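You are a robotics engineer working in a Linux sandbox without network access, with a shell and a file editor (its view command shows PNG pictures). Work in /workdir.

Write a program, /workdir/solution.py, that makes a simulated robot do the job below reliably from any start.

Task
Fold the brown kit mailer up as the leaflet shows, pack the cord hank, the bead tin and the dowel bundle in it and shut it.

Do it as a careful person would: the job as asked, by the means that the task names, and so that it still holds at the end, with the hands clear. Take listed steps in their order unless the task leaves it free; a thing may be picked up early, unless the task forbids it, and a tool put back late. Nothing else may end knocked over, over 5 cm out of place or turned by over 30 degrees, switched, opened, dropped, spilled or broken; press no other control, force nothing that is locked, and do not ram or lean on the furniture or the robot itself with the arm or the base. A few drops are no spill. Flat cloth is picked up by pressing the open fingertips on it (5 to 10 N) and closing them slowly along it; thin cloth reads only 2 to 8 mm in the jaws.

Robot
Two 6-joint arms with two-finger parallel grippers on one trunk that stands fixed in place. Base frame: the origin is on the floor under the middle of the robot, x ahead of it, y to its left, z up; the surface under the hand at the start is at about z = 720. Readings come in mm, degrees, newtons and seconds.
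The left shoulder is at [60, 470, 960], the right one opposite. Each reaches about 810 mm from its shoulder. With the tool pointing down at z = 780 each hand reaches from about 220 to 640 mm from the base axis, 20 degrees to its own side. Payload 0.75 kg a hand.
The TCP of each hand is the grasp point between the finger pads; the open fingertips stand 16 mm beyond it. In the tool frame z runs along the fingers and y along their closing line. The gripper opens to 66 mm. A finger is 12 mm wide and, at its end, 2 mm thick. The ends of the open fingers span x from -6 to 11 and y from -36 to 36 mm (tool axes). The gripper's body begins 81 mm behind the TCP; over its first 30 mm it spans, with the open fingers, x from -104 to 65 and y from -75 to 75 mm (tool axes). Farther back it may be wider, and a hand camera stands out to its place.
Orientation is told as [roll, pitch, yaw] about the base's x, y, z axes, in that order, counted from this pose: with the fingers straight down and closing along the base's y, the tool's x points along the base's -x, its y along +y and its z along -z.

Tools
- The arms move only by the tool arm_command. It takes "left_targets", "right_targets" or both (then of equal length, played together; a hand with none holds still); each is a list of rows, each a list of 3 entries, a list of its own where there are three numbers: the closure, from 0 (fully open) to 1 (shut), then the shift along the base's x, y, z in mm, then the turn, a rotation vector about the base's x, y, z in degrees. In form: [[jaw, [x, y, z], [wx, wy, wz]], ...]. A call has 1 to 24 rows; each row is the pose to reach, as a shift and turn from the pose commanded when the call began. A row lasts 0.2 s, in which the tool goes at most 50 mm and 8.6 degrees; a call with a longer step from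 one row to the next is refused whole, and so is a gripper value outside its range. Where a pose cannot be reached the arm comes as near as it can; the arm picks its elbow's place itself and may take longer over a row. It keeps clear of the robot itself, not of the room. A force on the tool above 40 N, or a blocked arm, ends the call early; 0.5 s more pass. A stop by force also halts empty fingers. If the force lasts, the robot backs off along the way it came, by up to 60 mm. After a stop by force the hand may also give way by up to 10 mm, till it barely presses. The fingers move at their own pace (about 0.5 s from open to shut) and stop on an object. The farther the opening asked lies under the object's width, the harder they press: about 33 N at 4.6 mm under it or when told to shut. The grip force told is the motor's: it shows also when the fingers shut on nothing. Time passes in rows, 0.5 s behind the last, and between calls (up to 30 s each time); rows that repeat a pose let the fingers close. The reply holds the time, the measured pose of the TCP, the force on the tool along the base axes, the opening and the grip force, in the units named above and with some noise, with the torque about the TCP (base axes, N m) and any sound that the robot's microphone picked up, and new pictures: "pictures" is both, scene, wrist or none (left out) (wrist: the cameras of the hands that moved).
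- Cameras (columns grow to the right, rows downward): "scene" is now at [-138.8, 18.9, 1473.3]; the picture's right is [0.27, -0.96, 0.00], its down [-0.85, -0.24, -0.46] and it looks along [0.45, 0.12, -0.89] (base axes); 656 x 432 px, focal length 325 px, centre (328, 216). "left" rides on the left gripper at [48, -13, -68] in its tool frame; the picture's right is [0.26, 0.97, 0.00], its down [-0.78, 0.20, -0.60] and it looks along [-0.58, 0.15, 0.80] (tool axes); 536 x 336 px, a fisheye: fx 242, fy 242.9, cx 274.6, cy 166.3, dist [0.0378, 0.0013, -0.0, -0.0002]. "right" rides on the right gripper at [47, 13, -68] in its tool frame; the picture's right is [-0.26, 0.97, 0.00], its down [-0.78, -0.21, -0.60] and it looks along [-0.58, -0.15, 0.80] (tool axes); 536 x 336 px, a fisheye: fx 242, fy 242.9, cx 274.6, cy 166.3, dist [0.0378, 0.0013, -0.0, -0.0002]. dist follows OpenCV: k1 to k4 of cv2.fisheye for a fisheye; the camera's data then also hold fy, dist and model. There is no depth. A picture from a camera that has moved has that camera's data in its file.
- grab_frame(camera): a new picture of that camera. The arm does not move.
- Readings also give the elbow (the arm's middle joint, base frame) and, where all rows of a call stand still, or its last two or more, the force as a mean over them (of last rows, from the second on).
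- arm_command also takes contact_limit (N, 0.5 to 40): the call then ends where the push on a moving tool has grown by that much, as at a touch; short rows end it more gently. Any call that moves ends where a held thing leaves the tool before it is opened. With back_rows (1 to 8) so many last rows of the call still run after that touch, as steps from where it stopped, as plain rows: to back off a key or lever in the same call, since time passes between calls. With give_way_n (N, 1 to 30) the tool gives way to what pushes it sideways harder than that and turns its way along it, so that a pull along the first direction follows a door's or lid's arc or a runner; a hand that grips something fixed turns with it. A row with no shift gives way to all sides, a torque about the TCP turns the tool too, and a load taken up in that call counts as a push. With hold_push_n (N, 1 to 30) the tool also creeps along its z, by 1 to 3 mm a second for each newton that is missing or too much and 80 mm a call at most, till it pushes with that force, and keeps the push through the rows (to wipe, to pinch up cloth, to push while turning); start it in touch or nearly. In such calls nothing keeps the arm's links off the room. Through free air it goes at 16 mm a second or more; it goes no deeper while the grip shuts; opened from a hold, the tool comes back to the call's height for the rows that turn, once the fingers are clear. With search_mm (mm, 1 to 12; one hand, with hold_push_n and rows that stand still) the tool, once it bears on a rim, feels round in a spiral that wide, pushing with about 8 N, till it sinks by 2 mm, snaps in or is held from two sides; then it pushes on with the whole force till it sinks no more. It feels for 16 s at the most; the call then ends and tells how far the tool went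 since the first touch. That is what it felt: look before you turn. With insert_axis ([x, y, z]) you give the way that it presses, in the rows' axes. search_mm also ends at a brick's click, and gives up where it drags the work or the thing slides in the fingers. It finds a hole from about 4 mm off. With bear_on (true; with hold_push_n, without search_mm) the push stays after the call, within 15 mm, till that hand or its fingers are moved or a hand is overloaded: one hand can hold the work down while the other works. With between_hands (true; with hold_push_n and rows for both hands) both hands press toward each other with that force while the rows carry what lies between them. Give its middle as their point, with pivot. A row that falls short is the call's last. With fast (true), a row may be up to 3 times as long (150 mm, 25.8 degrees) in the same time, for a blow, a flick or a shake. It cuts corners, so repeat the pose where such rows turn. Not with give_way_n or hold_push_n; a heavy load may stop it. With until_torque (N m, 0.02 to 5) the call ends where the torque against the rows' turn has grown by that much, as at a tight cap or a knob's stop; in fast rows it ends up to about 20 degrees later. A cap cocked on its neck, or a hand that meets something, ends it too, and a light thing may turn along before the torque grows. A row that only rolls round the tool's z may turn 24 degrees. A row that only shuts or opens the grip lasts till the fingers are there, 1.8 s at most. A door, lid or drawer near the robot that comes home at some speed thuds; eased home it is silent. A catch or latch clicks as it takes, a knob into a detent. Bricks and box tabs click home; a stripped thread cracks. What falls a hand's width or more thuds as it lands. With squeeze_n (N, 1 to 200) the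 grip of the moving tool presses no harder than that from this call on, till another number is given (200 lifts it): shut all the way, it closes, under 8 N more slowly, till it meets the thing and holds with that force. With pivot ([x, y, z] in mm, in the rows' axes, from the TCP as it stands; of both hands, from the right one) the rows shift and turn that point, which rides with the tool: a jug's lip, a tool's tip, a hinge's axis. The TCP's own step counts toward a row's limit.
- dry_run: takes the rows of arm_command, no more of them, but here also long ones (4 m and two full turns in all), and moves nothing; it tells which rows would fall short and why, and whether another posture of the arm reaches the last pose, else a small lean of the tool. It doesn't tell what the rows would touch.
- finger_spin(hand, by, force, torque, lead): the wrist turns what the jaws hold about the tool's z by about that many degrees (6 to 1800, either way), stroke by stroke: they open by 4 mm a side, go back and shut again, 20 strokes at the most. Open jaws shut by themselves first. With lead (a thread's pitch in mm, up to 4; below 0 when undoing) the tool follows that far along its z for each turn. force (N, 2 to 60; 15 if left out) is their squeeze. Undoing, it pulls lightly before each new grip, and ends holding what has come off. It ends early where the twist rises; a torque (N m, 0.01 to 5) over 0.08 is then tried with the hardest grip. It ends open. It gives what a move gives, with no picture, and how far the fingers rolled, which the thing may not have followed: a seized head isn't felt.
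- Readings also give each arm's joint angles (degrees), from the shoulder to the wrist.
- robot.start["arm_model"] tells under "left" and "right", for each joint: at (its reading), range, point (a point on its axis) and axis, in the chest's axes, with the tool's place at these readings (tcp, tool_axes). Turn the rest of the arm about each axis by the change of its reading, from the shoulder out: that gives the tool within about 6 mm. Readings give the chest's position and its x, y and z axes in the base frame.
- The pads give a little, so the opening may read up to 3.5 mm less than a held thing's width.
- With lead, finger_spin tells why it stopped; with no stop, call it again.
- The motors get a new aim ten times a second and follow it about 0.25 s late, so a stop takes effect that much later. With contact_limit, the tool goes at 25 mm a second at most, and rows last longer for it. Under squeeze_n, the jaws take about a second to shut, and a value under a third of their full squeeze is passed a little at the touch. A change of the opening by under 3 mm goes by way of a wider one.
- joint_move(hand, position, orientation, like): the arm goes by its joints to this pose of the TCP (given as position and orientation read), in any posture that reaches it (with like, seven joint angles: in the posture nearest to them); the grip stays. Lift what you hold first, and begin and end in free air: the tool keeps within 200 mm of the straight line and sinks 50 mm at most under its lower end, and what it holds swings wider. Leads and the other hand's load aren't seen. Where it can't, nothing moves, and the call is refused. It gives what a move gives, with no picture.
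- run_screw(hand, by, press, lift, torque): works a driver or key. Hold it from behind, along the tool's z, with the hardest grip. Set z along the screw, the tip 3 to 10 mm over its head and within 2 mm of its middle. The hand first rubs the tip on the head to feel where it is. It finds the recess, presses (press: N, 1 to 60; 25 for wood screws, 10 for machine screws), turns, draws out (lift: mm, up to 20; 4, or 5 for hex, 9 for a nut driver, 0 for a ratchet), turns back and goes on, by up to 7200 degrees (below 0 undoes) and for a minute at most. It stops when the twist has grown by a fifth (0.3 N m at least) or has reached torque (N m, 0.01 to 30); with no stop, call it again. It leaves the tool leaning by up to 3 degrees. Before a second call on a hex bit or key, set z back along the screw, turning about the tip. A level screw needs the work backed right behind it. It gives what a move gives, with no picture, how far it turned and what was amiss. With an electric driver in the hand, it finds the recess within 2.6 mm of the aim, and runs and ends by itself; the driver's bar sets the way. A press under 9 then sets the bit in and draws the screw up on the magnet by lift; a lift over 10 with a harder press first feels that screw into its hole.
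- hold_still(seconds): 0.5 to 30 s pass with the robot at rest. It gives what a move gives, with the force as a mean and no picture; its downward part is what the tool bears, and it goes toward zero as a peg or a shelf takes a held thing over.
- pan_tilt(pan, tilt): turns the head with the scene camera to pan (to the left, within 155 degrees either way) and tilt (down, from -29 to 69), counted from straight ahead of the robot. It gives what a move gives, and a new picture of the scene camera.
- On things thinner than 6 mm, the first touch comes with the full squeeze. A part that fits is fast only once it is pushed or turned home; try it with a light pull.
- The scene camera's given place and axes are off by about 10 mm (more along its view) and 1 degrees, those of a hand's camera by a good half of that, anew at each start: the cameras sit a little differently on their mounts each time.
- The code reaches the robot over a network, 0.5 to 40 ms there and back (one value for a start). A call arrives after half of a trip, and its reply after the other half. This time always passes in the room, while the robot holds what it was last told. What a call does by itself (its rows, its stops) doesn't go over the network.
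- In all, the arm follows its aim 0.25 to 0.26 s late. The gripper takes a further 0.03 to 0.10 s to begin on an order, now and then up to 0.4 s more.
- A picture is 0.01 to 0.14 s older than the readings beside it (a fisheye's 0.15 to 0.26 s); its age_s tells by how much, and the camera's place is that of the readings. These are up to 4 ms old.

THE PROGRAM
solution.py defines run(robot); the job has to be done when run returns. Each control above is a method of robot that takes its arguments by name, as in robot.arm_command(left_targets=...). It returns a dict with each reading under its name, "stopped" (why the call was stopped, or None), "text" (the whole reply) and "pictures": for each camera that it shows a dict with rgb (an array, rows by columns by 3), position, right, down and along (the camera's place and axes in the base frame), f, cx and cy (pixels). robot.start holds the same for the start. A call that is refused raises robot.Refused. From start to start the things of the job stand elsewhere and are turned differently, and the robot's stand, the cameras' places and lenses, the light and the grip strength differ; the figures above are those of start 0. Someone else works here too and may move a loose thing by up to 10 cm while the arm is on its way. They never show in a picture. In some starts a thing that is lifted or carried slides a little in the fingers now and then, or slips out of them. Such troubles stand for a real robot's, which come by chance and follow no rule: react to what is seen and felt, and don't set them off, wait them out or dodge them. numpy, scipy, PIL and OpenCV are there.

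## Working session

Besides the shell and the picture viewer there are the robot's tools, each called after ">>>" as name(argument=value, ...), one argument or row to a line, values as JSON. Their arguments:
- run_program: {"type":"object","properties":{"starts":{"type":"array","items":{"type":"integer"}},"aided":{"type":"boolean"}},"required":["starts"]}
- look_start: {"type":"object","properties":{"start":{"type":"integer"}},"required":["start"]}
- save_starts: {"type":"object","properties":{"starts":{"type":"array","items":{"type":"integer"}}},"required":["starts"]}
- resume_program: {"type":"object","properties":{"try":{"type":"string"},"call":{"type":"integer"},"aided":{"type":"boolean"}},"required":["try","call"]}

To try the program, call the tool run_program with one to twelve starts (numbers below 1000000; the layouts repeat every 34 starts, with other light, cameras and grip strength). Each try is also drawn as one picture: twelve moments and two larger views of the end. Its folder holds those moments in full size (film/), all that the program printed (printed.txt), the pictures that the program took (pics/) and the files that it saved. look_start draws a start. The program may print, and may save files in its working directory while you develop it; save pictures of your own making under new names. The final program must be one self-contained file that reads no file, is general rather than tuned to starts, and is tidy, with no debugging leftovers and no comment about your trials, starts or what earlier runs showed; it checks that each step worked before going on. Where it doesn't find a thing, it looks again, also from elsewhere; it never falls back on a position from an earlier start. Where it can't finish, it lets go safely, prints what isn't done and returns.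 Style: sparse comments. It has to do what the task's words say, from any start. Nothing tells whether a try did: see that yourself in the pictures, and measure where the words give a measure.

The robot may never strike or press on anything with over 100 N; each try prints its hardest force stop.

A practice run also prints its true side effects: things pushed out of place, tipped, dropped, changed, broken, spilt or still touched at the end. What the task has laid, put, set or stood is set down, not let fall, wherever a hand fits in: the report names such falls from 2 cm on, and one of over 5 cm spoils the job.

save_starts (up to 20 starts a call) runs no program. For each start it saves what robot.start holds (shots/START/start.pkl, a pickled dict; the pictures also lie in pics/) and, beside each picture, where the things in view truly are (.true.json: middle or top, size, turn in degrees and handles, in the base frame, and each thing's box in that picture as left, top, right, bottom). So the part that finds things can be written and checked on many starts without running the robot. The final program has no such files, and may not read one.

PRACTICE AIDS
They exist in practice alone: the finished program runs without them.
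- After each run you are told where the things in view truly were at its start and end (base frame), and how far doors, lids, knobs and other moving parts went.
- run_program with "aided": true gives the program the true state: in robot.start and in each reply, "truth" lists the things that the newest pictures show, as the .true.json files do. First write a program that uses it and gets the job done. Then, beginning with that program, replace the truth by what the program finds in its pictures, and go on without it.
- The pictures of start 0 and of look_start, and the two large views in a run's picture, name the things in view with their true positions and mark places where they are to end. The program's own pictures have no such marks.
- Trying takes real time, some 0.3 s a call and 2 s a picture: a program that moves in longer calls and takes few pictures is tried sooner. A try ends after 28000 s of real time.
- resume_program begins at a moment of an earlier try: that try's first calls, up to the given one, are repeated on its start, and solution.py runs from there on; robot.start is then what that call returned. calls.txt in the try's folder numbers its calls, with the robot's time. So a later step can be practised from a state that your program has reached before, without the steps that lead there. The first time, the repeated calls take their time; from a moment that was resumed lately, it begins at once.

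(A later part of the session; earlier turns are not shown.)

```bash
cd /workdir; cat src/a_geom.py
```

```text
"""Folds a roll-end mailer, packs three things in it and shuts it. Lengths in mm, angles in degrees."""
import re
from collections import namedtuple

import cv2
import numpy as np
from scipy.optimize import least_squares
from scipy.spatial import cKDTree
from scipy.spatial.transform import Rotation

SIDE = {'left': 1, 'right': -1}
OTHER = {'left': 'right', 'right': 'left'}
DOWN = np.diag([-1., 1., -1.])
UP = np.array([0., 0., 1.])
TABLE = 720.
CARD = 2.8


class Trouble(Exception):
    pass


# ---------------------------------------------------------------- geometry

def vec(*a):
    return np.array(a, float)


def unit(v):
    v = np.asarray(v, float)
    return v / np.linalg.norm(v, axis=-1, keepdims=True)


def turn(w):
    return cv2.Rodrigues(np.radians(np.asarray(w, float)))[0]


def turn_of(R):
    return Rotation.from_matrix(R).as_rotvec(degrees=True)


def rx(a):
    return turn([a, 0, 0])


def ry(a):
    return turn([0, a, 0])


def rz(a):
    return turn([0, 0, a])


def sin(a):
    return np.sin(np.radians(a))


def cos(a):
    return np.cos(np.radians(a))


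def atan2(y, x):
    return np.degrees(np.arctan2(y, x))


def wrap(a, period=360):
    return (a + period / 2) % period - period / 2


# ---------------------------------------------------------------- arms

JOINT_LOW = vec(-175, -104, 2, -175, 8, -175)
JOINT_HIGH = vec(175, 70, 178, 175, 126, 175)
DEAD_BAND = vec(.16, .66, .37, .26, .19, .26)
SAG = vec(0, .85, .3, 0, 0, 0)
STIFFNESS = vec(1., 4.6, 4., .9, 3., .2)  # N m per degree
TIP = vec(3.5, 0, 15.6)

# A waypoint: the point between the fingertips, the tool's axes, the opening and a force to exert there.
Way = namedtuple('Way', 'p R jaw push', defaults=(None, np.zeros(3)))


def shoulder(hand):
    return vec(60, 470 * SIDE[hand], 960)


def forward(hand, q):
    s = SIDE[hand]
    R = rz(-s * q[0]) @ ry(q[1])
    p = shoulder(hand) + R @ vec(60, 0, 300)
    R = R @ ry(q[2])
    p = p + 300 * R[:, 2]
    R = R @ rz(-s * q[3]) @ ry(q[4]) @ rz(-s * q[5])
    return p + 200 * R[:, 2], R


def inverse(hand, p, R):
    s = SIDE[hand]
    w = p - 200 * R[:, 2] - shoulder(hand)
    upper, flat, d = np.hypot(60, 300), np.hypot(w[0], w[1]), np.linalg.norm(w)
    heading, rise = atan2(w[1], w[0]), atan2(flat, w[2])
    q1 = rise - np.degrees(np.arccos(min(1, (upper ** 2 + d * d - 9e4) / (2 * upper * d)))) - 11.31
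    fore = rise + np.degrees(np.arccos(min(1, (9e4 + d * d - upper ** 2) / (600 * d))))
    M = (rz(heading) @ ry(fore)).T @ R
    return vec(-s * heading, q1, fore - q1, -s * atan2(M[1, 2], M[0, 2]),
               np.degrees(np.arccos(np.clip(M[2, 2], -1, 1))), -s * atan2(M[2, 1], -M[2, 0]))


def read_pose(reply, hand):
    R = Rotation.from_euler('xyz', reply[hand + '_orientation'], degrees=True).as_matrix() @ DOWN
    return np.array(reply[hand + '_position'], float), R


def camera_pose(picture):
    axes = np.array([picture['right'], picture['down'], picture['along']], float).T
    return np.array(picture['position'], float), Rotation.from_matrix(axes).as_matrix()


def subdivide(last, waypoints, step, swing):
    """Rows of waypoints, one for each hand, no longer than step and swing."""
    rows = []
    for points in waypoints:
        points = [b._replace(jaw=a.jaw) if b.jaw is None else b for a, b in zip(last, points)]
        legs = [(a, b, turn_of(b.R @ a.R.T)) for a, b in zip(last, points)]
        n = int(np.ceil(max(max(np.linalg.norm(b.p - a.p) / step, np.linalg.norm(w) / swing, 1) for a, b, w in legs) - 1e-3))
        rows += [[Way(a.p + (b.p - a.p) * f, turn(w * f) @ a.R, a.jaw + (b.jaw - a.jaw) * f, a.push + (b.push - a.push) * f)
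                  for a, b, w in legs] for f in np.arange(1, n + 1) / n]
        last = points
    return rows


class Arm:
    """One arm in true coordinates: undoes the joints' offsets, sag and friction."""

    def __init__(self, name, reply):
        self.name, self.side = name, SIDE[name]
        self.offset, self.mount, self.bias, self.lead = np.zeros(6), np.zeros(6), np.zeros(6), np.zeros(6)
        self.take(reply)
        self.sent = forward(name, self.q - SAG)
        self.aim = self.q.copy()
        self.jaw, self.push = self.gap, np.zeros(3)
        (p, R), (camera_p, camera_R) = read_pose(reply, name), camera_pose(reply['pictures'][name])
        self.seat = R.T @ (camera_p - p), R.T @ camera_R

    def take(self, reply):
        self.q = inverse(self.name, *read_pose(reply, self.name))
        self.gap = float(reply[self.name + '_finger_gap'])
        self.force = np.array(reply.get(self.name + '_mean force', reply[self.name + '_contact_force']), float)

    def pose(self, q=None):
        """The point between the fingertips and the tool's axes."""
        p, R = forward(self.name, (self.q if q is None else q) + self.offset)
        return p + R @ TIP, R

    def joints(self, tip, R):
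        return inverse(self.name, tip - R @ TIP, R) - self.offset

    def margin(self, tip, R):
        q = self.joints(tip, R)
        return min((q - JOINT_LOW).min(), (JOINT_HIGH - q).min())

    def jacobian(self, q):
        tip = self.pose(q)[0]
        return np.array([self.pose(q + step)[0] - tip for step in np.eye(6) * .01]) * 100

    def command(self, q, push):
        self.lead = np.clip(self.lead + (q - self.aim) / .12, -1, 1)
        self.aim, self.push = q, push
        strain = np.degrees(self.jacobian(q) @ push / 1000) / STIFFNESS if push.any() else 0
        return forward(self.name, q - SAG + self.bias + DEAD_BAND * self.lead + strain)

    def here(self):
        return Way(*self.pose(self.aim), self.jaw, self.push)


class Hands:
    def __init__(self, robot):
        self.robot, self.reply, self.heard, self.carrying = robot, robot.start, '', False
        self.arms = {h: Arm(h, robot.start) for h in SIDE}

    def __getitem__(self, hand):
        return self.arms[hand]

    def take(self, reply):
        self.reply = reply
        for arm in self.arms.values():
            arm.take(reply)
        return reply

    def move(self, paths, step=38., swing=7., rest=0, free=False, pictures='none', **options):
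        """paths: hand -> waypoints (tip, axes, opening), as many for each hand. free: nothing is touched."""
        arms = [self[h] for h in paths]
        dense = subdivide([a.here() for a in arms], zip(*paths.values()), step, swing)
        dense += [dense[-1]] * rest
        for i, arm in enumerate(arms):
            if min(arm.margin(*points[i][:2]) for points in dense) < 0:
                raise Trouble("a place is out of the %s hand's reach" % arm.name)
            if free:
                arm.aim = arm.q.copy()
        rows = [[Way(*a.command(a.joints(w.p, w.R), w.push), w.jaw) for a, w in zip(arms, points)] for points in dense]
        done = self.send(arms, subdivide([Way(*a.sent, a.jaw) for a in arms], rows, 49.5, 8.5), pictures, options)
        if done and free:
            for arm in arms:
                arm.bias += .7 * np.clip(arm.aim - arm.q, -1, 1) * (np.abs(arm.lead) > .9)
        return done

    def send(self, arms, rows, pictures, options):
        while rows:
            size = int(np.ceil(len(rows) / np.ceil(len(rows) / 24)))
            part = list(zip(*rows[:size]))
            targets = {a.name + '_targets': [[float(np.clip(1 - jaw / 66, 0, 1)), (p - a.sent[0]).tolist(),
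                                              turn_of(R @ a.sent[1].T).tolist()] for p, R, jaw, _ in mine]
                       for a, mine in zip(arms, part)}
            reply = self.take(self.robot.arm_command(**targets, pictures='none' if rows[size:] else pictures, **options))
            for arm, mine in zip(arms, part):
                arm.sent, arm.jaw = mine[-1][:2], mine[-1][2]
            self.heard += ' '.join(line for line in reply['text'].split('\n') if line.startswith('heard'))
            stop = reply['stopped'] or ''
            if 'left the tool' in stop and not self.carrying:
                # A flap slid off the fingers. The stop has eased both hands, so both take up their aims again.
                idle = [a for a in self.arms.values() if a not in arms]
                rows = [row + [Way(*a.sent, a.jaw) for a in idle] for row in rows[int(re.search(r'row (\d+)', stop)[1]):] or rows[-1:]]
                arms = arms + idle
                for arm in arms:
                    arm.sent = read_pose(reply, arm.name)
                rows = subdivide([Way(*a.sent, w.jaw) for a, w in zip(arms, rows[0])], rows, 49.5, 8.5)
            elif stop or 'out of reach' in reply['text']:
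                for arm in self.arms.values():
                    if stop or arm in arms:
                        arm.sent, arm.aim = read_pose(reply, arm.name), arm.q.copy()
                        arm.bias, arm.lead, arm.push = np.zeros(6), np.zeros(6), np.zeros(3)
                return False
            else:
                rows = rows[size:]
        return True

    def go(self, hand, *waypoints, **options):
        return self.move({hand: waypoints}, **options)

    def swing(self, goals, **options):
        """Through free air, joint by joint, so that the wrist unwinds the way that its range allows."""
        ends = {h: (self[h].aim, self[h].joints(w.p, w.R)) for h, w in goals.items()}
        n = int(max(np.abs(b - a).max() for a, b in ends.values()) / 7.5) + 1
        return self.move({h: [Way(*self[h].pose(a + (b - a) * f), goals[h].jaw) for f in np.arange(1, n + 1) / n]
                          for h, (a, b) in ends.items()}, step=48, swing=8.4, free=True, **options)

    def settle(self, hands, within=.8, tries=3):
        for _ in range(tries):
            off = [h for h in hands if np.linalg.norm(self[h].pose()[0] - self[h].pose(self[h].aim)[0]) > within]
            if not off:
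                break
            self.move({h: [self[h].here()] for h in off}, free=True)

    def look(self, camera):
        return View(self.robot.grab_frame(camera=camera)['pictures'][camera], self.arms.get(camera))
```

```bash
cd /workdir; cat src/b_view.py src/c_blank.py src/c_panels.py src/d_job.py
```

```text
# ---------------------------------------------------------------- pictures

def sample(image, px):
    px = np.asarray(px, np.float32)
    return cv2.remap(image, px[..., 0], px[..., 1], cv2.INTER_LINEAR, borderMode=cv2.BORDER_REPLICATE)


class View:
    def __init__(self, picture, arm=None):
        self.data, self.arm = picture, arm
        self.rgb = cv2.GaussianBlur(np.asarray(picture['rgb'], np.float32), (0, 0), .6)
        self.red = np.ascontiguousarray(self.rgb[..., 0])
        self.brown = self.rgb @ np.float32([1, -.75, -.25])
        self.p, self.R = camera_pose(picture)
        if arm:
            self.seat, self.gap = arm.seat, arm.gap
            R = self.R @ arm.seat[1].T
            self.q = inverse(arm.name, self.p - R @ arm.seat[0], R)
            self.p, self.R = self.placed(arm.offset, arm.mount)

    def seated(self, mount):
        return self.seat[0] + mount[3:], turn(mount[:3]) @ self.seat[1]

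    def placed(self, offset, mount):
        p, R = forward(self.arm.name, self.q + offset)
        seat_p, seat_R = self.seated(mount)
        return p + R @ seat_p, R @ seat_R

    def project(self, points, pose=None):
        p, R = pose or (self.p, self.R)
        X, c = (points - p) @ R, self.data
        if 'dist' in c:
            r = np.maximum(np.hypot(X[..., 0], X[..., 1]), 1e-9)
            t, k = np.arctan2(r, X[..., 2]), c['dist']
            t2 = t * t
            scale = t * (1 + t2 * (k[0] + t2 * (k[1] + t2 * (k[2] + t2 * k[3])))) / r
        else:
            scale = 1 / np.maximum(X[..., 2], 1e-6)
        return np.stack([c['f'] * scale * X[..., 0] + c['cx'], c.get('fy', c['f']) * scale * X[..., 1] + c['cy']], -1)

    def inside(self, px, border=4):
        h, w = self.red.shape
        ok = (px[..., 0] > border) & (px[..., 0] < w - 1 - border) & (px[..., 1] > border) & (px[..., 1] < h - 1 - border)
        if 'dist' in self.data:
            ok &= np.hypot(px[..., 0] - self.data['cx'], px[..., 1] - self.data['cy']) < 262
        return ok

    def plan(self, xs, ys, z):
        """The picture laid flat on a level plane, and where it shows that plane."""
        X, Y = np.meshgrid(xs, ys, indexing='ij')
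        px = self.project(np.stack([X, Y, np.full_like(X, z)], -1))
        return sample(self.rgb, px), self.inside(px)

    def across(self, points, along, outward, pose=None):
        """Pixels of edge points and their outward normals in the picture."""
        px = self.project(points, pose)
        t = self.project(points + .5 * along, pose) - px
        n = unit(np.stack([t[:, 1], -t[:, 0]], 1) + 1e-12)
        return px, n * np.sign(((self.project(points + .5 * outward, pose) - px) * n).sum(1))[:, None]


def steps(image, px, n, reach):
    """How much the picture falls outward, every half pixel within reach."""
    s = np.arange(-reach - 1, reach + 1.01, .5)
    line = sample(image, px[:, None] + s[None, :, None] * n[:, None])
    return s[2:-2], line[:, :-4] - line[:, 4:], line[:, :-4]


def peaks(s, score):
    k, i = np.clip(score.argmax(1), 1, len(s) - 2), np.arange(len(score))
    a, b, c = score[i, k - 1], score[i, k], score[i, k + 1]
    return s[k] + .5 * np.clip(.5 * (a - c) / np.minimum(a - 2 * b + c, -1e-6), -1, 1), (i, k)


def card_map(rgb, seen):
    """1 on card, -1 on the table, 0 where it is neither."""
    tint = (rgb @ np.float32([1, -.75, -.25])) / (rgb.mean(-1) + 12)
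    bright = rgb[..., 0] > .4 * np.percentile(rgb[..., 0][seen & (tint > .05)], 75) if (seen & (tint > .05)).any() else seen
    return np.float32(((tint > .05) & (tint < .5) & bright) * 1. - ((tint < -.03) & (rgb[..., 1] > .95 * rgb[..., 2]))) * seen


# ---------------------------------------------------------------- the flat blank
# Box frame: origin under the base's middle, x toward the lid, y to the left.

RIM = [(269, 0), (269, 58), (266, 69), (259, 76), (250, 79), (217.5, 79), (217.5, 83.5), (211, 83.5), (192, 132),
       (159, 132), (135, 116), (122, 105), (116, 94), None, (109, 92), (108, 114), (93, 139), (61, 139), None,
       (55, 141), (55, 151), (51, 151), (48, 213), (40, 213), None, (15, 213), (0, 213), (-15, 213), None, (-40, 213),
       (-48, 213), (-51, 151), (-55, 151), (-55, 141), None, (-61, 139), (-93, 139), (-108, 114), (-109, 92),
       (-111, 88), (-111, 20)]
SLOTS = [(39, 85), (17, 85), (17, 89), (39, 89), None, (-17, 85), (-39, 85), (-39, 89), (-17, 89)]
OUTLINE = np.array([p for p in RIM if p] + [(p[0], -p[1]) for p in RIM[::-1] if p], float)


def rim_points(line, spacing=5.):
    points, normals = [], []
    for a, b in zip(line, line[1:]):
        if a and b and np.hypot(b[0] - a[0], b[1] - a[1]) > 6:
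            a, b = vec(*a), vec(*b)
            t, n = unit(b - a), max(1, int(np.linalg.norm(b - a) / spacing))
            for f in (np.arange(n) + .5) / n:
                p = a + 1.5 * t + (b - a - 3 * t) * f
                points += [(p[0], p[1], CARD), (p[0], -p[1], CARD)]
                normals += [(t[1], -t[0], 0), (t[1], t[0], 0)]
    return np.array(points), np.array(normals)


BLANK = rim_points(RIM + [None] + SLOTS)


class Frame:
    def __init__(self, x, y, yaw):
        self.x, self.y, self.yaw = x, y, yaw
        self.origin, self.R = vec(x, y, TABLE), rz(yaw)

    def __call__(self, *p):
        return self.origin + np.asarray(p[0] if len(p) == 1 else p, float) @ self.R.T

    def local(self, p):
        return (p - self.origin) @ self.R

    def values(self):
        return vec(self.x, self.y, self.yaw)


def search_blank(view, near, reach, yaws, scales=(1.,), cell=4.):
    """The place where the blank's shape best covers what looks like card."""
    span = int(300 / cell)
    grid = np.arange(-span - int(reach / cell), span + int(reach / cell) + 1) * cell
    seen = card_map(*view.plan(near[0] + grid, near[1] + grid, TABLE + CARD))
    best = (-np.inf,)
    for yaw in yaws:
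        for scale in scales:
            shape = np.zeros((2 * span + 1,) * 2, np.uint8)
            corners = (OUTLINE @ rz(yaw)[:2, :2].T * scale / cell + span)[:, ::-1]
            cv2.fillPoly(shape, [np.int32(corners * 16)], 1, shift=4)
            band = cv2.dilate(shape, np.ones((13, 13))) - cv2.erode(shape, np.ones((13, 13)))
            weight = np.float32(band * (2. * shape - 1) + .25 * shape)
            score = cv2.matchTemplate(seen, weight, cv2.TM_CCORR) / np.abs(weight).sum()
            i, j = np.unravel_index(score.argmax(), score.shape)
            if score[i, j] > best[0]:
                best = score[i, j], Frame(near[0] + grid[i + span], near[1] + grid[j + span], yaw), scale
    return best


def blank_edges(view, frame, pose, reach):
    """Points of the blank's rim, the pixels where they are found and the normals there."""
    points, out = frame(BLANK[0]), BLANK[1] @ frame.R.T
    points[:, 2] -= CARD / 2 * (((pose[0] - points) * out).sum(1) > 0)
    px, n = view.across(points, np.cross(out, UP), out, pose)
    s, tint, _ = steps(view.brown, px, n, reach)
    _, fall, level = steps(view.red, px, n, reach)
    off, at = peaks(s, tint if reach > 3 else np.where(tint > 2, fall, 0))
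    ok = view.inside(px) & (tint[at] > 5) & (level[at] - fall[at] > .3 * level[at])
    return frame.local(points[ok]), (px + off[:, None] * n)[ok], n[ok]


def edge_misses(view, frame, pose, edges):
    return ((view.project(frame(edges[0]), pose) - edges[1]) * edges[2]).sum(1)


def fit_camera(view, frame, pose, reaches=(18, 12, 8, 5, 3, 3)):
    """Moves the camera till the blank fits its picture; gives the pose and the edges that fit."""
    def moved(x):
        return pose[0] + x[3:], turn(x[:3]) @ pose[1]
    x = np.zeros(6)
    for reach in reaches:
        edges = blank_edges(view, frame, moved(x), reach)
        x = least_squares(lambda x: np.r_[edge_misses(view, frame, moved(x), edges) * 6 / reach, x[:3] / 4, x[3:] / 15],
                          x, loss='cauchy', max_nfev=12).x
    good = np.abs(edge_misses(view, frame, moved(x), edges)) < 1.2
    return moved(x), tuple(e[good] for e in edges), good.mean() if len(good) else 0.


def match_blank(view, frame):
    """Where a hand's camera stands in the box frame, or None."""
    _, found, scale = search_blank(view, frame.origin, 88, frame.yaw + np.arange(-12, 13, 3), (.9, .95, 1, 1.05, 1.1))
    back = frame.R @ found.R.T
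    guess = frame.origin + back @ (view.p - found.origin) / scale, back @ view.R
    fits = [fit_camera(view, frame, pose) for pose in (guess, (view.p, view.R))]
    (p, R), edges, share = max(fits, key=lambda f: len(f[1][0]))
    return (frame.local(p), frame.R.T @ R) if len(edges[0]) > 70 and share > .65 else None


# ---------------------------------------------------------------- calibration

def finger_edges(gap):
    """Outline of the fingertips in the tool frame: points, directions, outward directions."""
    lines = [((7.3, -.4, 15.6), (-.2, -.4, 15.6), (0, 0, 1), 5), ((-1.9, -.2, 13.6), (-13.4, 2.7, -20), (-1, 0, 0), 10),
             ((8.7, 1.8, 13.6), (14.3, 10.2, -10), (1, 0, 0), 10)]
    rows = []
    for s in (1, -1):
        for a, b, out, count in lines:
            a, b = (vec(p[0], s * (gap / 2 + p[1]), p[2]) for p in (a, b))
            rows += [(a + (b - a) * f, unit(b - a), out) for f in np.linspace(0, 1, count)]
    return tuple(np.array(column, float) for column in zip(*rows))


def match_fingers(views):
    """The fingertips' edges in pictures taken with the same opening."""
    view = views[0]
    image = np.mean([np.log(v.rgb.mean(-1) + 8) for v in views], 0)
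    points, along, out = finger_edges(view.gap)
    p, R = view.seat
    px, n = view.across(points, along, out, view.seat)
    grid = np.arange(-15, 15.1, 1.25)
    shifts = np.stack(np.meshgrid(grid, grid, grid), -1).reshape(-1, 3)
    px = view.project(points[None] - shifts[:, None], view.seat)
    x = shifts[np.minimum(sample(image, px + 2.5 * n) - sample(image, px - 2.5 * n), .7).sum(1).argmax()]
    for reach in (5, 3, 3):
        px, n = view.across(points, along, out, (p + x, R))
        s, fall, _ = steps(np.exp(image), px, n, reach)
        off, at = peaks(s, -fall)
        ok = fall[at] < -8
        edges = points[ok], (px + off[:, None] * n)[ok], n[ok]
        x = least_squares(lambda x: ((view.project(edges[0], (p + x, R)) - edges[1]) * edges[2]).sum(1), x, loss='cauchy').x
    return view, edges, x


def solve_calibration(hands, frame, matches, fingers):
    """Joint offsets, camera mounts and the blank's place, from all pictures at once."""
    spread = np.r_[np.tile(np.r_[1.5, 1, 1, 3, 2, 3, [.7] * 3, [6] * 3], 2), 30, 30, 5]
    start = np.r_[np.zeros(24), frame.values()]
    part = {'left': slice(0, 12), 'right': slice(12, 24)}
    marks = np.array([(x, y, z) for x in (-40, 40) for y in (-40, 40) for z in (0, 120)], float)

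    def misses(x):
        box, out = Frame(*x[24:]), []
        for view, (p, R) in matches:
            mine = x[part[view.arm.name]]
            told_p, told_R = view.placed(mine[:6], mine[6:])
            out.append((box.local(told_p + marks @ told_R.T) - p - marks @ R.T).ravel())
        return np.array(out)

    def residual(x):
        out = [misses(x).ravel() / 1.7, (x - start) / spread]
        for view, edges, _ in fingers:
            pose = view.seated(x[part[view.arm.name]][6:])
            out.append(((view.project(edges[0], pose) - edges[1]) * edges[2]).sum(1) / 1.5)
        return np.concatenate(out)

    x = start.copy()
    for view, _, shift in fingers:
        x[part[view.arm.name]][9:] = shift
    x = least_squares(residual, x, x_scale=spread, loss='soft_l1').x
    for h in SIDE:
        hands[h].offset, hands[h].mount = x[part[h]][:6], x[part[h]][6:]
    return Frame(*x[24:]), np.sqrt((misses(x) ** 2).mean(1))


# ---------------------------------------------------------------- the hinged panels

def mirrored(half):
    return half + [(x, -y) for x, y in half[::-1]]


def panel_table():
    """name -> parent, a point of the crease, its axis and the outline, all as on the flat blank."""
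    table = {
        'base': (None, (0, 0), (1, 0), mirrored([(-54, 93), (54, 93)])),
        'front': ('base', (-54, 0), (0, 1), mirrored([(-54, 90), (-111, 90)])),
        'back': ('base', (54, 0), (0, -1), mirrored([(54, 90), (112, 90)])),
        'lid': ('back', (112, 0), (0, -1), mirrored([(112, 82), (216.7, 82)])),
        'tuck': ('lid', (216.7, 0), (0, -1), mirrored([(216.7, 79), (250, 79), (259, 76), (266, 69), (269, 58)]))}
    for hand, s in SIDE.items():
        for name, parent, y, outline in (
                ('front ear', 'front', 90, [(-57, 90), (-61, 139), (-93, 139), (-108, 114), (-109, 90)]),
                ('back ear', 'back', 90, [(57, 90), (61, 139), (93, 139), (108, 114), (109, 90)]),
                ('outer', 'base', 93.2, [(-55, 93.2), (-55, 151.2), (55, 151.2), (55, 93.2)]),
                ('top', hand + ' outer', 151.2, [(-51, 151.2), (-51, 158.1), (51, 158.1), (51, 151.2)]),
                ('inner', hand + ' top', 158.1, [(-51, 158.1), (-48, 213), (48, 213), (51, 158.1)]),
                ('wing', 'lid', 82, [(114, 82), (116, 94), (122, 105), (135, 116), (159, 132), (192, 132), (211, 82)])):
            table[hand + ' ' + name] = (parent, (0, s * y), (s, 0), [(x, s * y) for x, y in outline])
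    return {name: (parent, vec(*at, CARD / 2), vec(*axis, 0), np.c_[outline, np.full(len(outline), CARD / 2)])
            for name, (parent, at, axis, outline) in table.items()}


PANELS = panel_table()


def folded(angles):
    """name -> shift and turn that take a panel from the flat blank to its place."""
    places = {None: (np.zeros(3), np.eye(3))}
    for name, (parent, at, axis, _) in PANELS.items():
        p, R = places[parent]
        bend = turn(axis * angles.get(name, 0.))
        places[name] = p + R @ (at - bend @ at), R @ bend
    del places[None]
    return places


# ---------------------------------------------------------------- room for the hands

def block(low, high, spacing=9.):
    """Points that fill the space between two sections (z, x from, x to, y from, y to)."""
    points = []
    for z, x0, x1, y0, y1 in np.linspace(low, high, int(abs(high[0] - low[0]) / spacing) + 2):
        xs, ys = (np.linspace(a, b, int(abs(b - a) / spacing) + 2) for a, b in ((x0, x1), (y0, y1)))
        points += [(x, y, z) for x in xs for y in ys]
    return np.array(points)


FINGER = [(15.6, -1.2, 8.3, -.4, 1.1), (-30, -17, 19, 3.6, 17.3), (-55, -24, 31, 4, 26), (-81, -24, 25, 4, 28)]
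FINGER_POINTS = np.vstack([block(a, b) for a, b in zip(FINGER, FINGER[1:])])
BODY_POINTS = np.vstack([block((-81, -30, 22, -75, 75), (-111, -30, 22, -75, 75), 12),
                         block((-95, -104, 0, -26, 26), (-142, -104, 0, -26, 26), 12),
                         block((-64, 40, 66, -30, 30), (-95, 20, 66, -30, 30), 12),
                         block((-111, -36, 36, -36, 36), (-235, -36, 36, -36, 36), 20)])


def hand_points(way):
    finger = FINGER_POINTS + (0, way.jaw / 2, 0)
    return way.p + (np.vstack([finger, finger * (1, -1, 1), BODY_POINTS]) - TIP) @ way.R.T


def card_points(box, angles):
    points = []
    for name, (p, R) in folded(angles).items():
        (x0, y0, z), (x1, y1, _) = PANELS[name][3].min(0), PANELS[name][3].max(0)
        points.append(p + np.unique(block((z, x0, x1, y0, y1), (z, x0, x1, y0, y1), 7), axis=0) @ R.T)
    return box(np.vstack(points))


# ---------------------------------------------------------------- the job

def attitude(side, lean=0., pitch=0., roll=0.):
    """Tool axes in the box frame. lean: fingers toward the box's middle; pitch: fingers toward the lid."""
    return rx(-side * lean) @ ry(-pitch) @ rz(-side * roll) @ DOWN


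class Job:
    def __init__(self, robot):
        self.robot, self.hands = robot, Hands(robot)
        self.box = None

    def pose(self, hand, at, lean=0., pitch=0., roll=0., jaw=0., push=(0, 0, 0), finger=None):
        """A waypoint from box coordinates whose y counts toward that hand's side.
        finger: a direction; the fingertip that lies that way goes to the place, not the point between them."""
        flip = vec(1, SIDE[hand], 1)
        at, R = flip * at, attitude(SIDE[hand], lean, pitch, roll)
        if finger is not None:
            at = at - R[:, 1] * np.sign(R[:, 1] @ (flip * finger)) * jaw / 2
        return Way(self.box(at), self.box.R @ R, jaw, self.box.R @ (flip * push))

    def rest(self, hands=SIDE, jaw=None):
        self.hands.move({h: [Way(vec(330, 330 * SIDE[h], 950), DOWN, jaw)] for h in hands}, free=True)

    def find_blank(self):
        self.rest(jaw=66)
        for pan, tilt in ((0, 58), (15, 64), (-15, 52)):
            reply = self.hands.take(self.robot.pan_tilt(pan=pan, tilt=tilt))
            self.scene = View(reply['pictures']['scene'])
            score, self.box, _ = search_blank(self.scene, (330, 0), 280, np.arange(-60, 61, 3))
            if score > .4:
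                return
        raise Trouble('the flat mailer is not to be seen')

    def calibrate(self):
        stations = [((0, 130, 150), 30, -10, 0), ((-10, 125, 90), 50, 0, 0), ((40, 130, 120), 15, 0, 90),
                    ((100, 120, 130), 20, 10, 120), ((10, 170, 70), 25, 20, 70), ((-20, 110, 110), 10, -15, 30)]
        views, matches = {h: [] for h in SIDE}, []
        for at, lean, pitch, roll in stations:
            paths = {}
            for h in SIDE:
                for out in range(0, 200, 15):
                    tip, R = self.pose(h, at, lean, pitch, roll)[:2]
                    tip = tip + out * unit(vec(-.3, SIDE[h], 0))
                    tip[0] += max(0, 215 - (tip - 150 * R[:, 2])[0])
                    if self.hands[h].margin(tip, R) > 6:
                        paths[h] = [Way(tip, R, 66)]
                        break
            self.hands.move(paths, rest=1, free=True, pictures='wrist')
            for h in paths:
                view = View(self.hands.reply['pictures'][h], self.hands[h])
                views[h].append(view)
                found = match_blank(view, self.box)
                if found:
                    matches.append((view, found))
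        fingers = [match_fingers(views[h]) for h in SIDE]
        self.box, misses = solve_calibration(self.hands, self.box, matches, fingers)
        note('calibrated', self.box.values(), misses, [(self.hands[h].offset, self.hands[h].mount) for h in SIDE])
```

```bash
cd /workdir; cat dev/harness.py dev/lib1.py
```

```text
import pickle, base64, zlib, traceback
np.set_printoptions(precision=1, suppress=True, linewidth=200)
def note(*a):
    with open('out.txt', 'a') as f: print(*a, file=f)
def short(n):
    n = n.replace('brown kit mailer', '').strip()
    return {'front wall':'F','back wall':'B','lid':'Lid','tuck flap':'Tuck'}.get(n) or n.replace('left ','l').replace('right ','r').replace('front ear','FE').replace('back ear','BE').replace('outer wall','O').replace('wall top','T').replace('inner wall','I').replace('lid wing','W')
class Spy:
    def __init__(s, robot, n=0):
        s._r, s.start, s.Refused, s.n, s.log, s.last = robot, robot.start, robot.Refused, n, [], robot.start
    def __getattr__(s, k):
        def call(**kw):
            r = getattr(s._r, k)(**kw); s.n += 1; s.last = dict(s.last, **r)
            s.log.append((s.n, k, kw, {a: b for a, b in r.items() if a != 'pictures'}))
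            ex = [l for l in r['text'].split('\n') if not l.startswith(('left_','right_','chest','head','clock','right joints','left joints','stops so far','taken'))]
            if ex: note('   !!', s.n, ex)
            return r
        return call
def truth(J):
    return {t['name']: t for t in J.robot.last.get('truth') or []}
def angles(J):
    return {short(n): t['now'] for n, t in truth(J).items() if 'now' in t}
def true_box(J):
    t = truth(J).get('brown kit mailer')
    return None if t is None else vec(t['centre'][0], t['centre'][1], t['yaw'] + 90)
def tell(J, tag=''):
    t = truth(J).get('brown kit mailer'); s = '%3d %-10s' % (J.robot.n, tag)
    if t: s += ' box %s %d %d' % (np.int32(t['centre']), t['yaw'] + 90, t['tilt'])
    for h in SIDE:
        a = J.hands[h]; s += ' %s%s%s' % (h[0].upper(), J.box.local(a.pose()[0]), np.int32(np.round(a.force @ J.box.R)))
    note(s, ' '.join('%s=%.0f' % kv for kv in sorted(angles(J).items()) if abs(kv[1]) > .6))
def snap(J, tag, *cams):
    for c in cams or ('scene',):
        v = J.hands.look(c); im = np.asarray(v.data['rgb'])[:, :, ::-1]
        cv2.imwrite('s_%03d_%s_%s.png' % (J.robot.n, tag, c), im)
        v2 = dict(v.__dict__); v2.pop('rgb'); v2.pop('red'); v2.pop('brown'); v2['arm'] = dict(v.arm.__dict__) if v.arm else None
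        pickle.dump((v2, truth(J), J.box.values(), {h: dict(J.hands[h].__dict__) for h in SIDE}), open('s_%03d_%s_%s.pkl' % (J.robot.n, tag, c), 'wb'))
def plain(o):
    if isinstance(o, Frame): return ('FRAME', o.values())
    return o
def checkpoint(J, tag):
    st = {k: plain(v) for k, v in J.__dict__.items() if k not in ('robot', 'hands', 'scene')}
    pickle.dump((J.robot.n, st, {h: J.hands[h].__dict__ for h in SIDE}), open('cp_%s.pkl' % tag, 'wb'))
    note('== checkpoint', tag, 'call', J.robot.n, 'clock', J.robot.last['clock'])
def begin(robot):
    if RESUME:
        arms = pickle.loads(zlib.decompress(base64.b64decode(RESUME)))[2]; robot.start['pictures'] = {h: dict(position=[0,0,0],right=[1,0,0],down=[0,1,0],along=[0,0,1]) for h in SIDE}
    J = Job(Spy(robot))
    if RESUME:
        J.robot.n, st, arms = pickle.loads(zlib.decompress(base64.b64decode(RESUME)))
        J.__dict__.update({k: Frame(*v[1]) if isinstance(v, tuple) and len(v) == 2 and isinstance(v[0], str) and v[0] == 'FRAME' else v for k, v in st.items()})
        for h in SIDE: J.hands[h].__dict__.update(arms[h])
    return J
def run(robot):
    J = begin(robot)
    try: main(J)
    except Exception: note(traceback.format_exc())
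    pickle.dump(J.robot.log, open('log.pkl', 'wb'))
OUT=vec(0,1,0)
def tip(J,h,finger=None):
    A=J.hands[h]; p,R=A.pose(); fl=vec(1,SIDE[h],1)
    if finger is not None: p=p+R[:,1]*np.sign(R[:,1]@(J.box.R@(fl*finger)))*A.jaw/2
    return J.box.local(p)*fl
def hold(J,h,at,lean,pitch=0,roll=0,f=14,high=30,brace=(0,0)):
    H=J.hands; P=J.pose
    H.go(h,P(h,(at[0],at[1],high),lean,pitch,roll),P(h,(at[0],at[1],10),lean,pitch,roll),free=True)
    H.go(h,P(h,(at[0],at[1],3),lean,pitch,roll),P(h,(at[0],at[1],3),lean,pitch,roll,push=(0,0,-f)),P(h,(at[0],at[1],3),lean,pitch,roll,push=(*brace,-f)),step=4); tell(J,'hold')
def lift(J,h,by=(0,0,30),jaw=None):
    w=J.hands[h].here(); w=w._replace(push=np.zeros(3))
    J.hands.go(h,w,w._replace(p=w.p+J.box.R@(vec(1,SIDE[h],1)*by),jaw=jaw),step=20)
def wait(J,s): J.hands.take(J.robot.hold_still(seconds=s))
def pry(J,h,hinge,u,L,att,top,f=8,jaw=56,brace=None):
    H=J.hands; hinge=vec(*hinge,0); u=vec(*u,0)
    def F(r,z,push=np.zeros(3)): return J.pose(h,hinge+r*u+z*UP,*att,jaw=jaw,push=push,finger=u)
    def where():
        p=tip(J,h,u)-hinge; return p@u,p[2]
    H.go(h,F(L+13,40),F(L+12,7),free=True)
    z,z0=7,where()[1]
    while z>-14:
        z-=3; H.go(h,F(L+12,z)); was,z0=z0,where()[1]; note('      down',z,'%.1f'%z0,H[h].force)
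        if was-z0<1.2 and z0<3: break
    H.go(h,F(L,z+1.5),F(L-10,z+1.5),step=5); r,z1=where(); note('   slid %.1f %.1f'%(r,z1),H[h].force)
    H.go(h,F(r,z0,-4*UP-f*u)); r,z=where(); note('   edge %.1f %.1f'%(r,z),H[h].force)
    if abs(r-L)>6: return None
    L,z0=r,z
    def G(a,t):
        r,n=u*cos(a)+UP*sin(a),UP*cos(a)-u*sin(a)
        return F(L*cos(a),z0+L*sin(a),-f*r+t*n)
    a,t=0,2.5; first=[G(0,0)]
    for k in range(12):
        d=min(18,top+3-a)
        if not H.go(h,*first,*[G(a+d*s,t) for s in (1/3,2/3,1)],step=30): return None
        first=[]
        r,z=where(); b=atan2(z-z0,r); r=np.hypot(r,z-z0); slack=5+a/4
        tell(J,'arc%d'%(a+d)); note('      angle %.0f r %.1f t %.1f'%(b,r-L,t))
        t=np.clip(t+.08*(a+d-b)-.4,0,5); a=b
        if a>top-4 or r<L-slack: break
    return a if r>L-slack else None
def cheat(J,off=(8.4,.7,.4)):
    b=true_box(J)
    if b is not None: old=J.box.values(); J.box=Frame(*(b+off)); note('   cheat',old,J.box.values())
def drag(J,goal,at=(0,150),f=9,att=(25,0,0)):
    H=J.hands; P=J.pose
    H.move({h:[P(h,(*at,50),*att),P(h,(*at,10),*att)] for h in SIDE},free=True)
    H.move({h:[P(h,(*at,3),*att),P(h,(*at,3),*att,push=(0,0,-f))] for h in SIDE},step=4); tell(J,'press')
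    spots=np.array([J.box.local(H[h].pose()[0]) for h in SIDE]); aim=goal.values()
    for k in range(4):
        J.box=Frame(*aim)
        H.move({h:[P(h,(s[0],abs(s[1]),3),*att,push=(0,0,-f))] for h,s in zip(SIDE,spots)},step=8,swing=3)
        now=np.array([H[h].pose()[0] for h in SIDE]); d,d0=now[0]-now[1],spots[0]-spots[1]
        yaw=atan2(d[1],d[0])-atan2(d0[1],d0[0]); c=now.mean(0)-rz(yaw)@spots.mean(0)
        J.box=Frame(c[0],c[1],yaw); tell(J,'drag'); note('    ',J.box.values())
        miss=goal.values()-J.box.values()
        if np.abs(miss*(1,1,2)).max()<3: break
        aim=aim+.8*miss
    H.move({h:[Way(*H[h].pose(),0,vec(0,0,-f)),Way(*H[h].pose(),0),Way(H[h].pose()[0]+25*UP,H[h].pose()[1],0)] for h in SIDE},step=12); tell(J,'dragged')
def station(J,**atts):
    J.hands.swing({h:J.pose(h,(-30,215,140),*a) for h,a in atts.items()})
def pinch(J,h,panel,at,angs,toward,jaw=0,push=(0,0,0),back=0,up=0):
    "fingertips either side of a panel's point (flat coords, y toward the hand); tool axis nearest to toward (mirrored); up: roll hint"
    fl=vec(1,SIDE[h],1); p,R=folded(angs)[panel]; n=R[:,2]; z=fl*toward; z=unit(z-(z@n)*n)
    y=n*(-SIDE[h] if up==0 else SIDE[h])
    return Way(J.box(p+R@vec(at[0],at[1]*SIDE[h],1.4)-back*z),J.box.R@np.c_[np.cross(y,z),y,z],jaw,J.box.R@(fl*push))
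def say(J,h,tag):
    tell(J,tag); note('       gap',J.hands[h].gap,J.robot.last[h+'_grasp_force'])
def side_wall(J,h):
    H=J.hands; P=J.pose; o=OTHER[h]
    H.swing({o:P(o,(0,70,130),15,10,180,0),h:P(h,(0,215,70),6,0,0,56)})
    hold(J,o,(0,36),15,10,180,f=17,high=90)
    a=pry(J,h,(0,155),(0,1),58,(6,0,0),66,f=8)
    if not a: raise Trouble('pry')
    lift(J,h,(0,14,8))
    H.go(h,P(h,(0,235,50),30,0,0,0),P(h,(0,215,8),45,0,0),free=True)
    def A(b,r=75): return P(h,(0,93.2+r*cos(b),1.4+r*sin(b)),np.interp(b,[10,85],[46,62]),0,0,push=2*vec(0,-sin(b),cos(b)))
    H.go(h,P(h,(0,172,6),45,0,0),*[A(b) for b in (10,25,40,55,70,85,97)],step=12); tell(J,'b97')
    def T(y,z,fy=0,fz=0): return P(h,(0,y,z),62,0,0,push=(0,-fy,-fz))
    f=2
    while tip(J,h)[1]>85 and f<5:
        f+=1; H.go(h,T(83,75,f),step=3); tell(J,'more')
    for w in ((82,68,3,3),(81,63,3,10),(80,59,3,18),(80,58,3,22)):
        H.go(h,T(*w),step=3); tell(J,'press')
    wait(J,2); tell(J,'pressed')
    H.go(h,T(82,60,1,2),T(84,68),T(110,78),T(150,85),step=20); tell(J,'off')
    def O(y,z,jaw,lean,pitch,fy=0,fz=0): return P(h,(-4,y,z),lean,pitch,0,jaw,push=(0,-fy,-fz),finger=OUT)
    H.go(h,O(165,50,60,45,0),O(142,34,60,45,0),free=True)
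    def B(b,r=46): return O(93.2+r*cos(b)+1.4*sin(b),1.4+r*sin(b),60,45,0,2.5*sin(b),-2.5*cos(b))
    H.go(h,B(50),B(65),B(80),B(89),step=10); tell(J,'up')
    H.go(h,O(96,47,46,22,0,2),O(96,40,40,15,14,2),O(96,32,36,13,22,2,1),O(96,34,22,7,22,1.5),O(95,42,12,3,22,1),step=8,swing=5,squeeze_n=35); say(J,h,'rolled')
    def C(z,jaw=0,d=0): return P(h,(-4,90.3,z),2,22,0,jaw,push=(0,0,-d))
    H.go(h,C(45,10)); H.go(h,C(45),rest=3); say(J,h,'shut')
    H.go(h,C(43,0,8),C(38,0,14),C(30,0,18),C(20,0,18),C(14,0,18),step=3); say(J,h,'drawn')
    H.go(h,C(22),C(22,26),rest=1); H.go(h,C(85,26)); say(J,h,'open')
    def D(z,d=0): return P(h,(-4,88,z),8,22,0,0,push=(0,0,-d))
    H.go(h,D(85),D(68),free=True)
    H.heard=''; H.go(h,D(62,8),D(62,16),D(62,26),step=3,rest=4); say(J,h,'top')
    H.go(h,D(62),D(90)); lift(J,o,(0,10,90)); tell(J,'done')
SIZES={'cord hank':(84,41,20),'bead tin':(44,44,20),'dowel bundle':(110,25,17)}
OPEN={'front':85,'back':85,**{h+' '+n:90 for h in SIDE for n in ('front ear','back ear','outer','top','inner')},'right wing':20}
def true_item(J,name,off=(8.4,.7,.4)):
    if name not in truth(J): J.hands.look('scene')
    t=truth(J)[name]; return vec(t['centre'][0]+off[0],t['centre'][1]+off[1],t['yaw'])
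def pack(J,name,h,at,roll,lean,pitch):
    H=J.hands; P=J.pose; x,y,yaw=true_item(J,name); L,W,Z=SIZES[name]; round_=L==W
    level=attitude(SIDE[h],lean,pitch if round_ else 0,roll); there=vec(x,y,TABLE+5)
    opts=[rz(a)@level for a in (range(0,360,15) if round_ else (yaw-90,yaw+90))]; note([H[h].joints(there+90*UP,R) for R in opts[:2]])
    end=H[h].joints(*P(h,(*at,100),lean,pitch,roll)[:2])
    tree=cKDTree(card_points(J.box,OPEN))
    def room(R): return min(tree.query(hand_points(Way(there+z*UP,R,min(66,W+30))))[0].min() for z in (0,45,90))
    R=max(opts,key=lambda R:min(H[h].margin(there,R),H[h].margin(there+90*UP,R),room(R)-8,25)-.03*np.abs(H[h].joints(there,R)-end).max()); note('room',room(R))
    H.swing({h:Way(there+vec(-60,60*SIDE[h],130),R,min(66,W+30))}); H.go(h,Way(there+60*UP,R),free=True); H.go(h,Way(there+30*UP,R),free=True); H.settle([h]); H.go(h,Way(there,R),free=True); tell(J,'at')
    H.go(h,Way(there,R,0),rest=3,squeeze_n=18); say(J,h,'grip'); H.carrying=True
    H.go(h,Way(there+30*UP,R),Way(there+vec(0,30*SIDE[h],40),R)); H.swing({h:P(h,(-30,260,90),lean,pitch,roll,0)}); H.go(h,P(h,(-30,150,95),lean,pitch,roll),P(h,(at[0]-25,at[1],95),lean,pitch,roll),free=True); H.settle([h]); say(J,h,'over')
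    z=9+(0 if round_ else W/2*sin(pitch))
    H.go(h,P(h,(at[0]-10,at[1],60),lean,pitch,roll),P(h,(*at,z),lean,pitch,roll),free=True,step=20); say(J,h,'down'); H.carrying=False
    H.go(h,P(h,(*at,z),lean,pitch,roll,W+7),rest=2)
    H.go(h,P(h,(at[0]-10,at[1],60),lean,pitch,roll,None),P(h,(at[0]-25,at[1],95),lean,pitch,roll,None),P(h,(-50,230,120),lean,pitch,roll,None)); tell(J,'out')
    H.swing({h:P(h,(-60,280,200),10,0,0,66)}); H.look('scene')
    t=truth(J).get(name); b=Frame(*true_box(J)); note('   ',name,t and (b.local(vec(*t['centre'])),t['yaw']-b.yaw,t['tilt']))
def tuck_grip(J,h,ang,jaw=0,back=0,beta=28,at=(247,62),push=(0,0,0)):
    u=folded(ang)['tuck'][1][:,0]
    return pinch(J,h,'tuck',at,ang,-cos(beta)*OUT-sin(beta)*u,jaw,push,back,up=1)
def grab_wall(J,h):
    H=J.hands; P=J.pose
    def G(z,jaw,y=90,f=0): return P(h,(-22,y,z),0,22,180,jaw,push=(0,0,-f))
    H.swing({h:G(130,30,190)}); H.go(h,G(100,30),G(75,30),free=True); H.settle([h]); H.go(h,G(44,30),free=True); H.go(h,G(44,0),rest=3,squeeze_n=20); H.go(h,G(44,0,f=8)); say(J,h,'grabbed')
def drop_wall(J,h):
    H=J.hands; w=H[h].here()._replace(push=np.zeros(3)); H.go(h,w,w._replace(jaw=28),rest=2); H.go(h,w._replace(p=w.p+J.box.R@vec(-12,0,45),jaw=28),J.pose(h,(-60,200,140),8,22,180,28))
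def fold_tuck(J,h,A,top=135):
    H=J.hands
    def T(t,jaw=0,back=0): return tuck_grip(J,h,dict(A,tuck=t),jaw,back,21)
    H.swing({h:T(0,44,90)}); H.go(h,T(0,44,30),free=True); H.settle([h]); H.go(h,T(0,44),free=True); H.go(h,T(0),rest=3,squeeze_n=33); say(J,h,'pinched')
    for part in ((15,30,45),(60,75,90),(105,120,top)):
        H.go(h,*[T(t) for t in part]); say(J,h,'t%d'%part[-1])
    wait(J,2); H.go(h,*[T(t) for t in (120,105,90,78)]); tell(J,'back'); H.go(h,T(78,30),rest=2); H.go(h,T(78,30,70)); tell(J,'off')
def fold_wing(J,h,A,top=135):
    H=J.hands; n=h+' wing'
    def W(e,f=1.5,d=38,off=2):
        p,R=folded(dict(A,**{n:e}))[n]; q=(p+R@vec(172,SIDE[h]*(82+d),-off))*vec(1,SIDE[h],1)
        return J.pose(h,q,65,0,180,0,push=f*R[:,2]*vec(1,SIDE[h],1))
    H.swing({h:W(0,0,120,25)}); H.go(h,W(0,0,38,22),free=True)
    for part in ((0,20,45),(65,90),(110,130,top)):
        H.go(h,*[W(e) for e in part],step=15); tell(J,'w%d'%part[-1])
    wait(J,3); H.go(h,*[W(e,0) for e in (125,100,75)],W(75,0,38,60),step=25); tell(J,'off')
def vee(J,h,eps,theta,s=30,lam=60,y=55,B=86,extra=0):
    hinge=vec(54+58*cos(B),y,1.4+58*sin(B)); corner=hinge+104.7*vec(-cos(eps),0,sin(eps)); half=(180-theta)/2; b=vec(cos(eps+half),0,-sin(eps+half))
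    fl=vec(1,SIDE[h],1); z=fl*(cos(lam)*b-sin(lam)*OUT); c=-vec(sin(eps+half),0,cos(eps+half))*SIDE[h]
    return Way(J.box(fl*(corner+s*cos(half)*b)),J.box.R@np.c_[np.cross(c,z),c,z],2*s*sin(half)+3.5+extra)
def grab_wall(J,h):
    H=J.hands; P=J.pose
    def G(z,y=79,f=0): return P(h,(-15,y,z),60,0,180,0,push=(0,-f/6,-f))
    H.swing({h:G(110,170)}); H.go(h,G(90,90),G(72),free=True); H.go(h,G(60),G(60,f=18),step=4); say(J,h,'grabbed')
def drop_wall(J,h):
    H=J.hands; w=H[h].here()._replace(push=np.zeros(3)); H.go(h,w,w._replace(p=w.p+20*UP),J.pose(h,(-40,190,110),60,0,180,0),step=25)
def fold_wing(J,h,A,top=135):
    H=J.hands; n=h+' wing'
    def W(e,f=1,d=39,off=2):
        p,R=folded(dict(A,**{n:e}))[n]; q=(p+R@vec(164,SIDE[h]*(82+d),-off))*vec(1,SIDE[h],1)
        q[0]-=f*cos(e)*(22 if e<90 else 6)
        return J.pose(h,q,65,0,180,0,push=2*f*R[:,2]*vec(1,SIDE[h],1))
    H.swing({h:W(0,0,120,25)}); H.go(h,W(0,0,39,22),free=True)
    for part in ((0,20),(45,),(65,90),(110,125),(top,)):
        H.go(h,*[W(e) for e in part],step=15); tell(J,'w%d'%part[-1])
    wait(J,3); H.go(h,*[W(e,0) for e in (125,100,75)],W(75,0,38,60),step=25); tell(J,'off')
def grab_wall(J,h):
    H=J.hands; P=J.pose
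    def G(z,jaw,y=-25,f=0): return P(h,(-57,y,z),28,4,-90,jaw,push=(0,0,-f))
    H.swing({h:G(120,30,150)}); H.go(h,G(100,30,10),G(72,30,-10),free=True); H.settle([h]); H.go(h,G(39,30),free=True); H.go(h,G(39,0),rest=3,squeeze_n=33); H.go(h,G(39,0,f=15)); say(J,h,'grabbed')
def drop_wall(J,h):
    H=J.hands; w=H[h].here()._replace(push=np.zeros(3)); H.go(h,w,w._replace(jaw=26),rest=2); H.go(h,w._replace(p=w.p-60*w.R[:,2],jaw=26),J.pose(h,(-60,170,130),28,4,-90,26))
```

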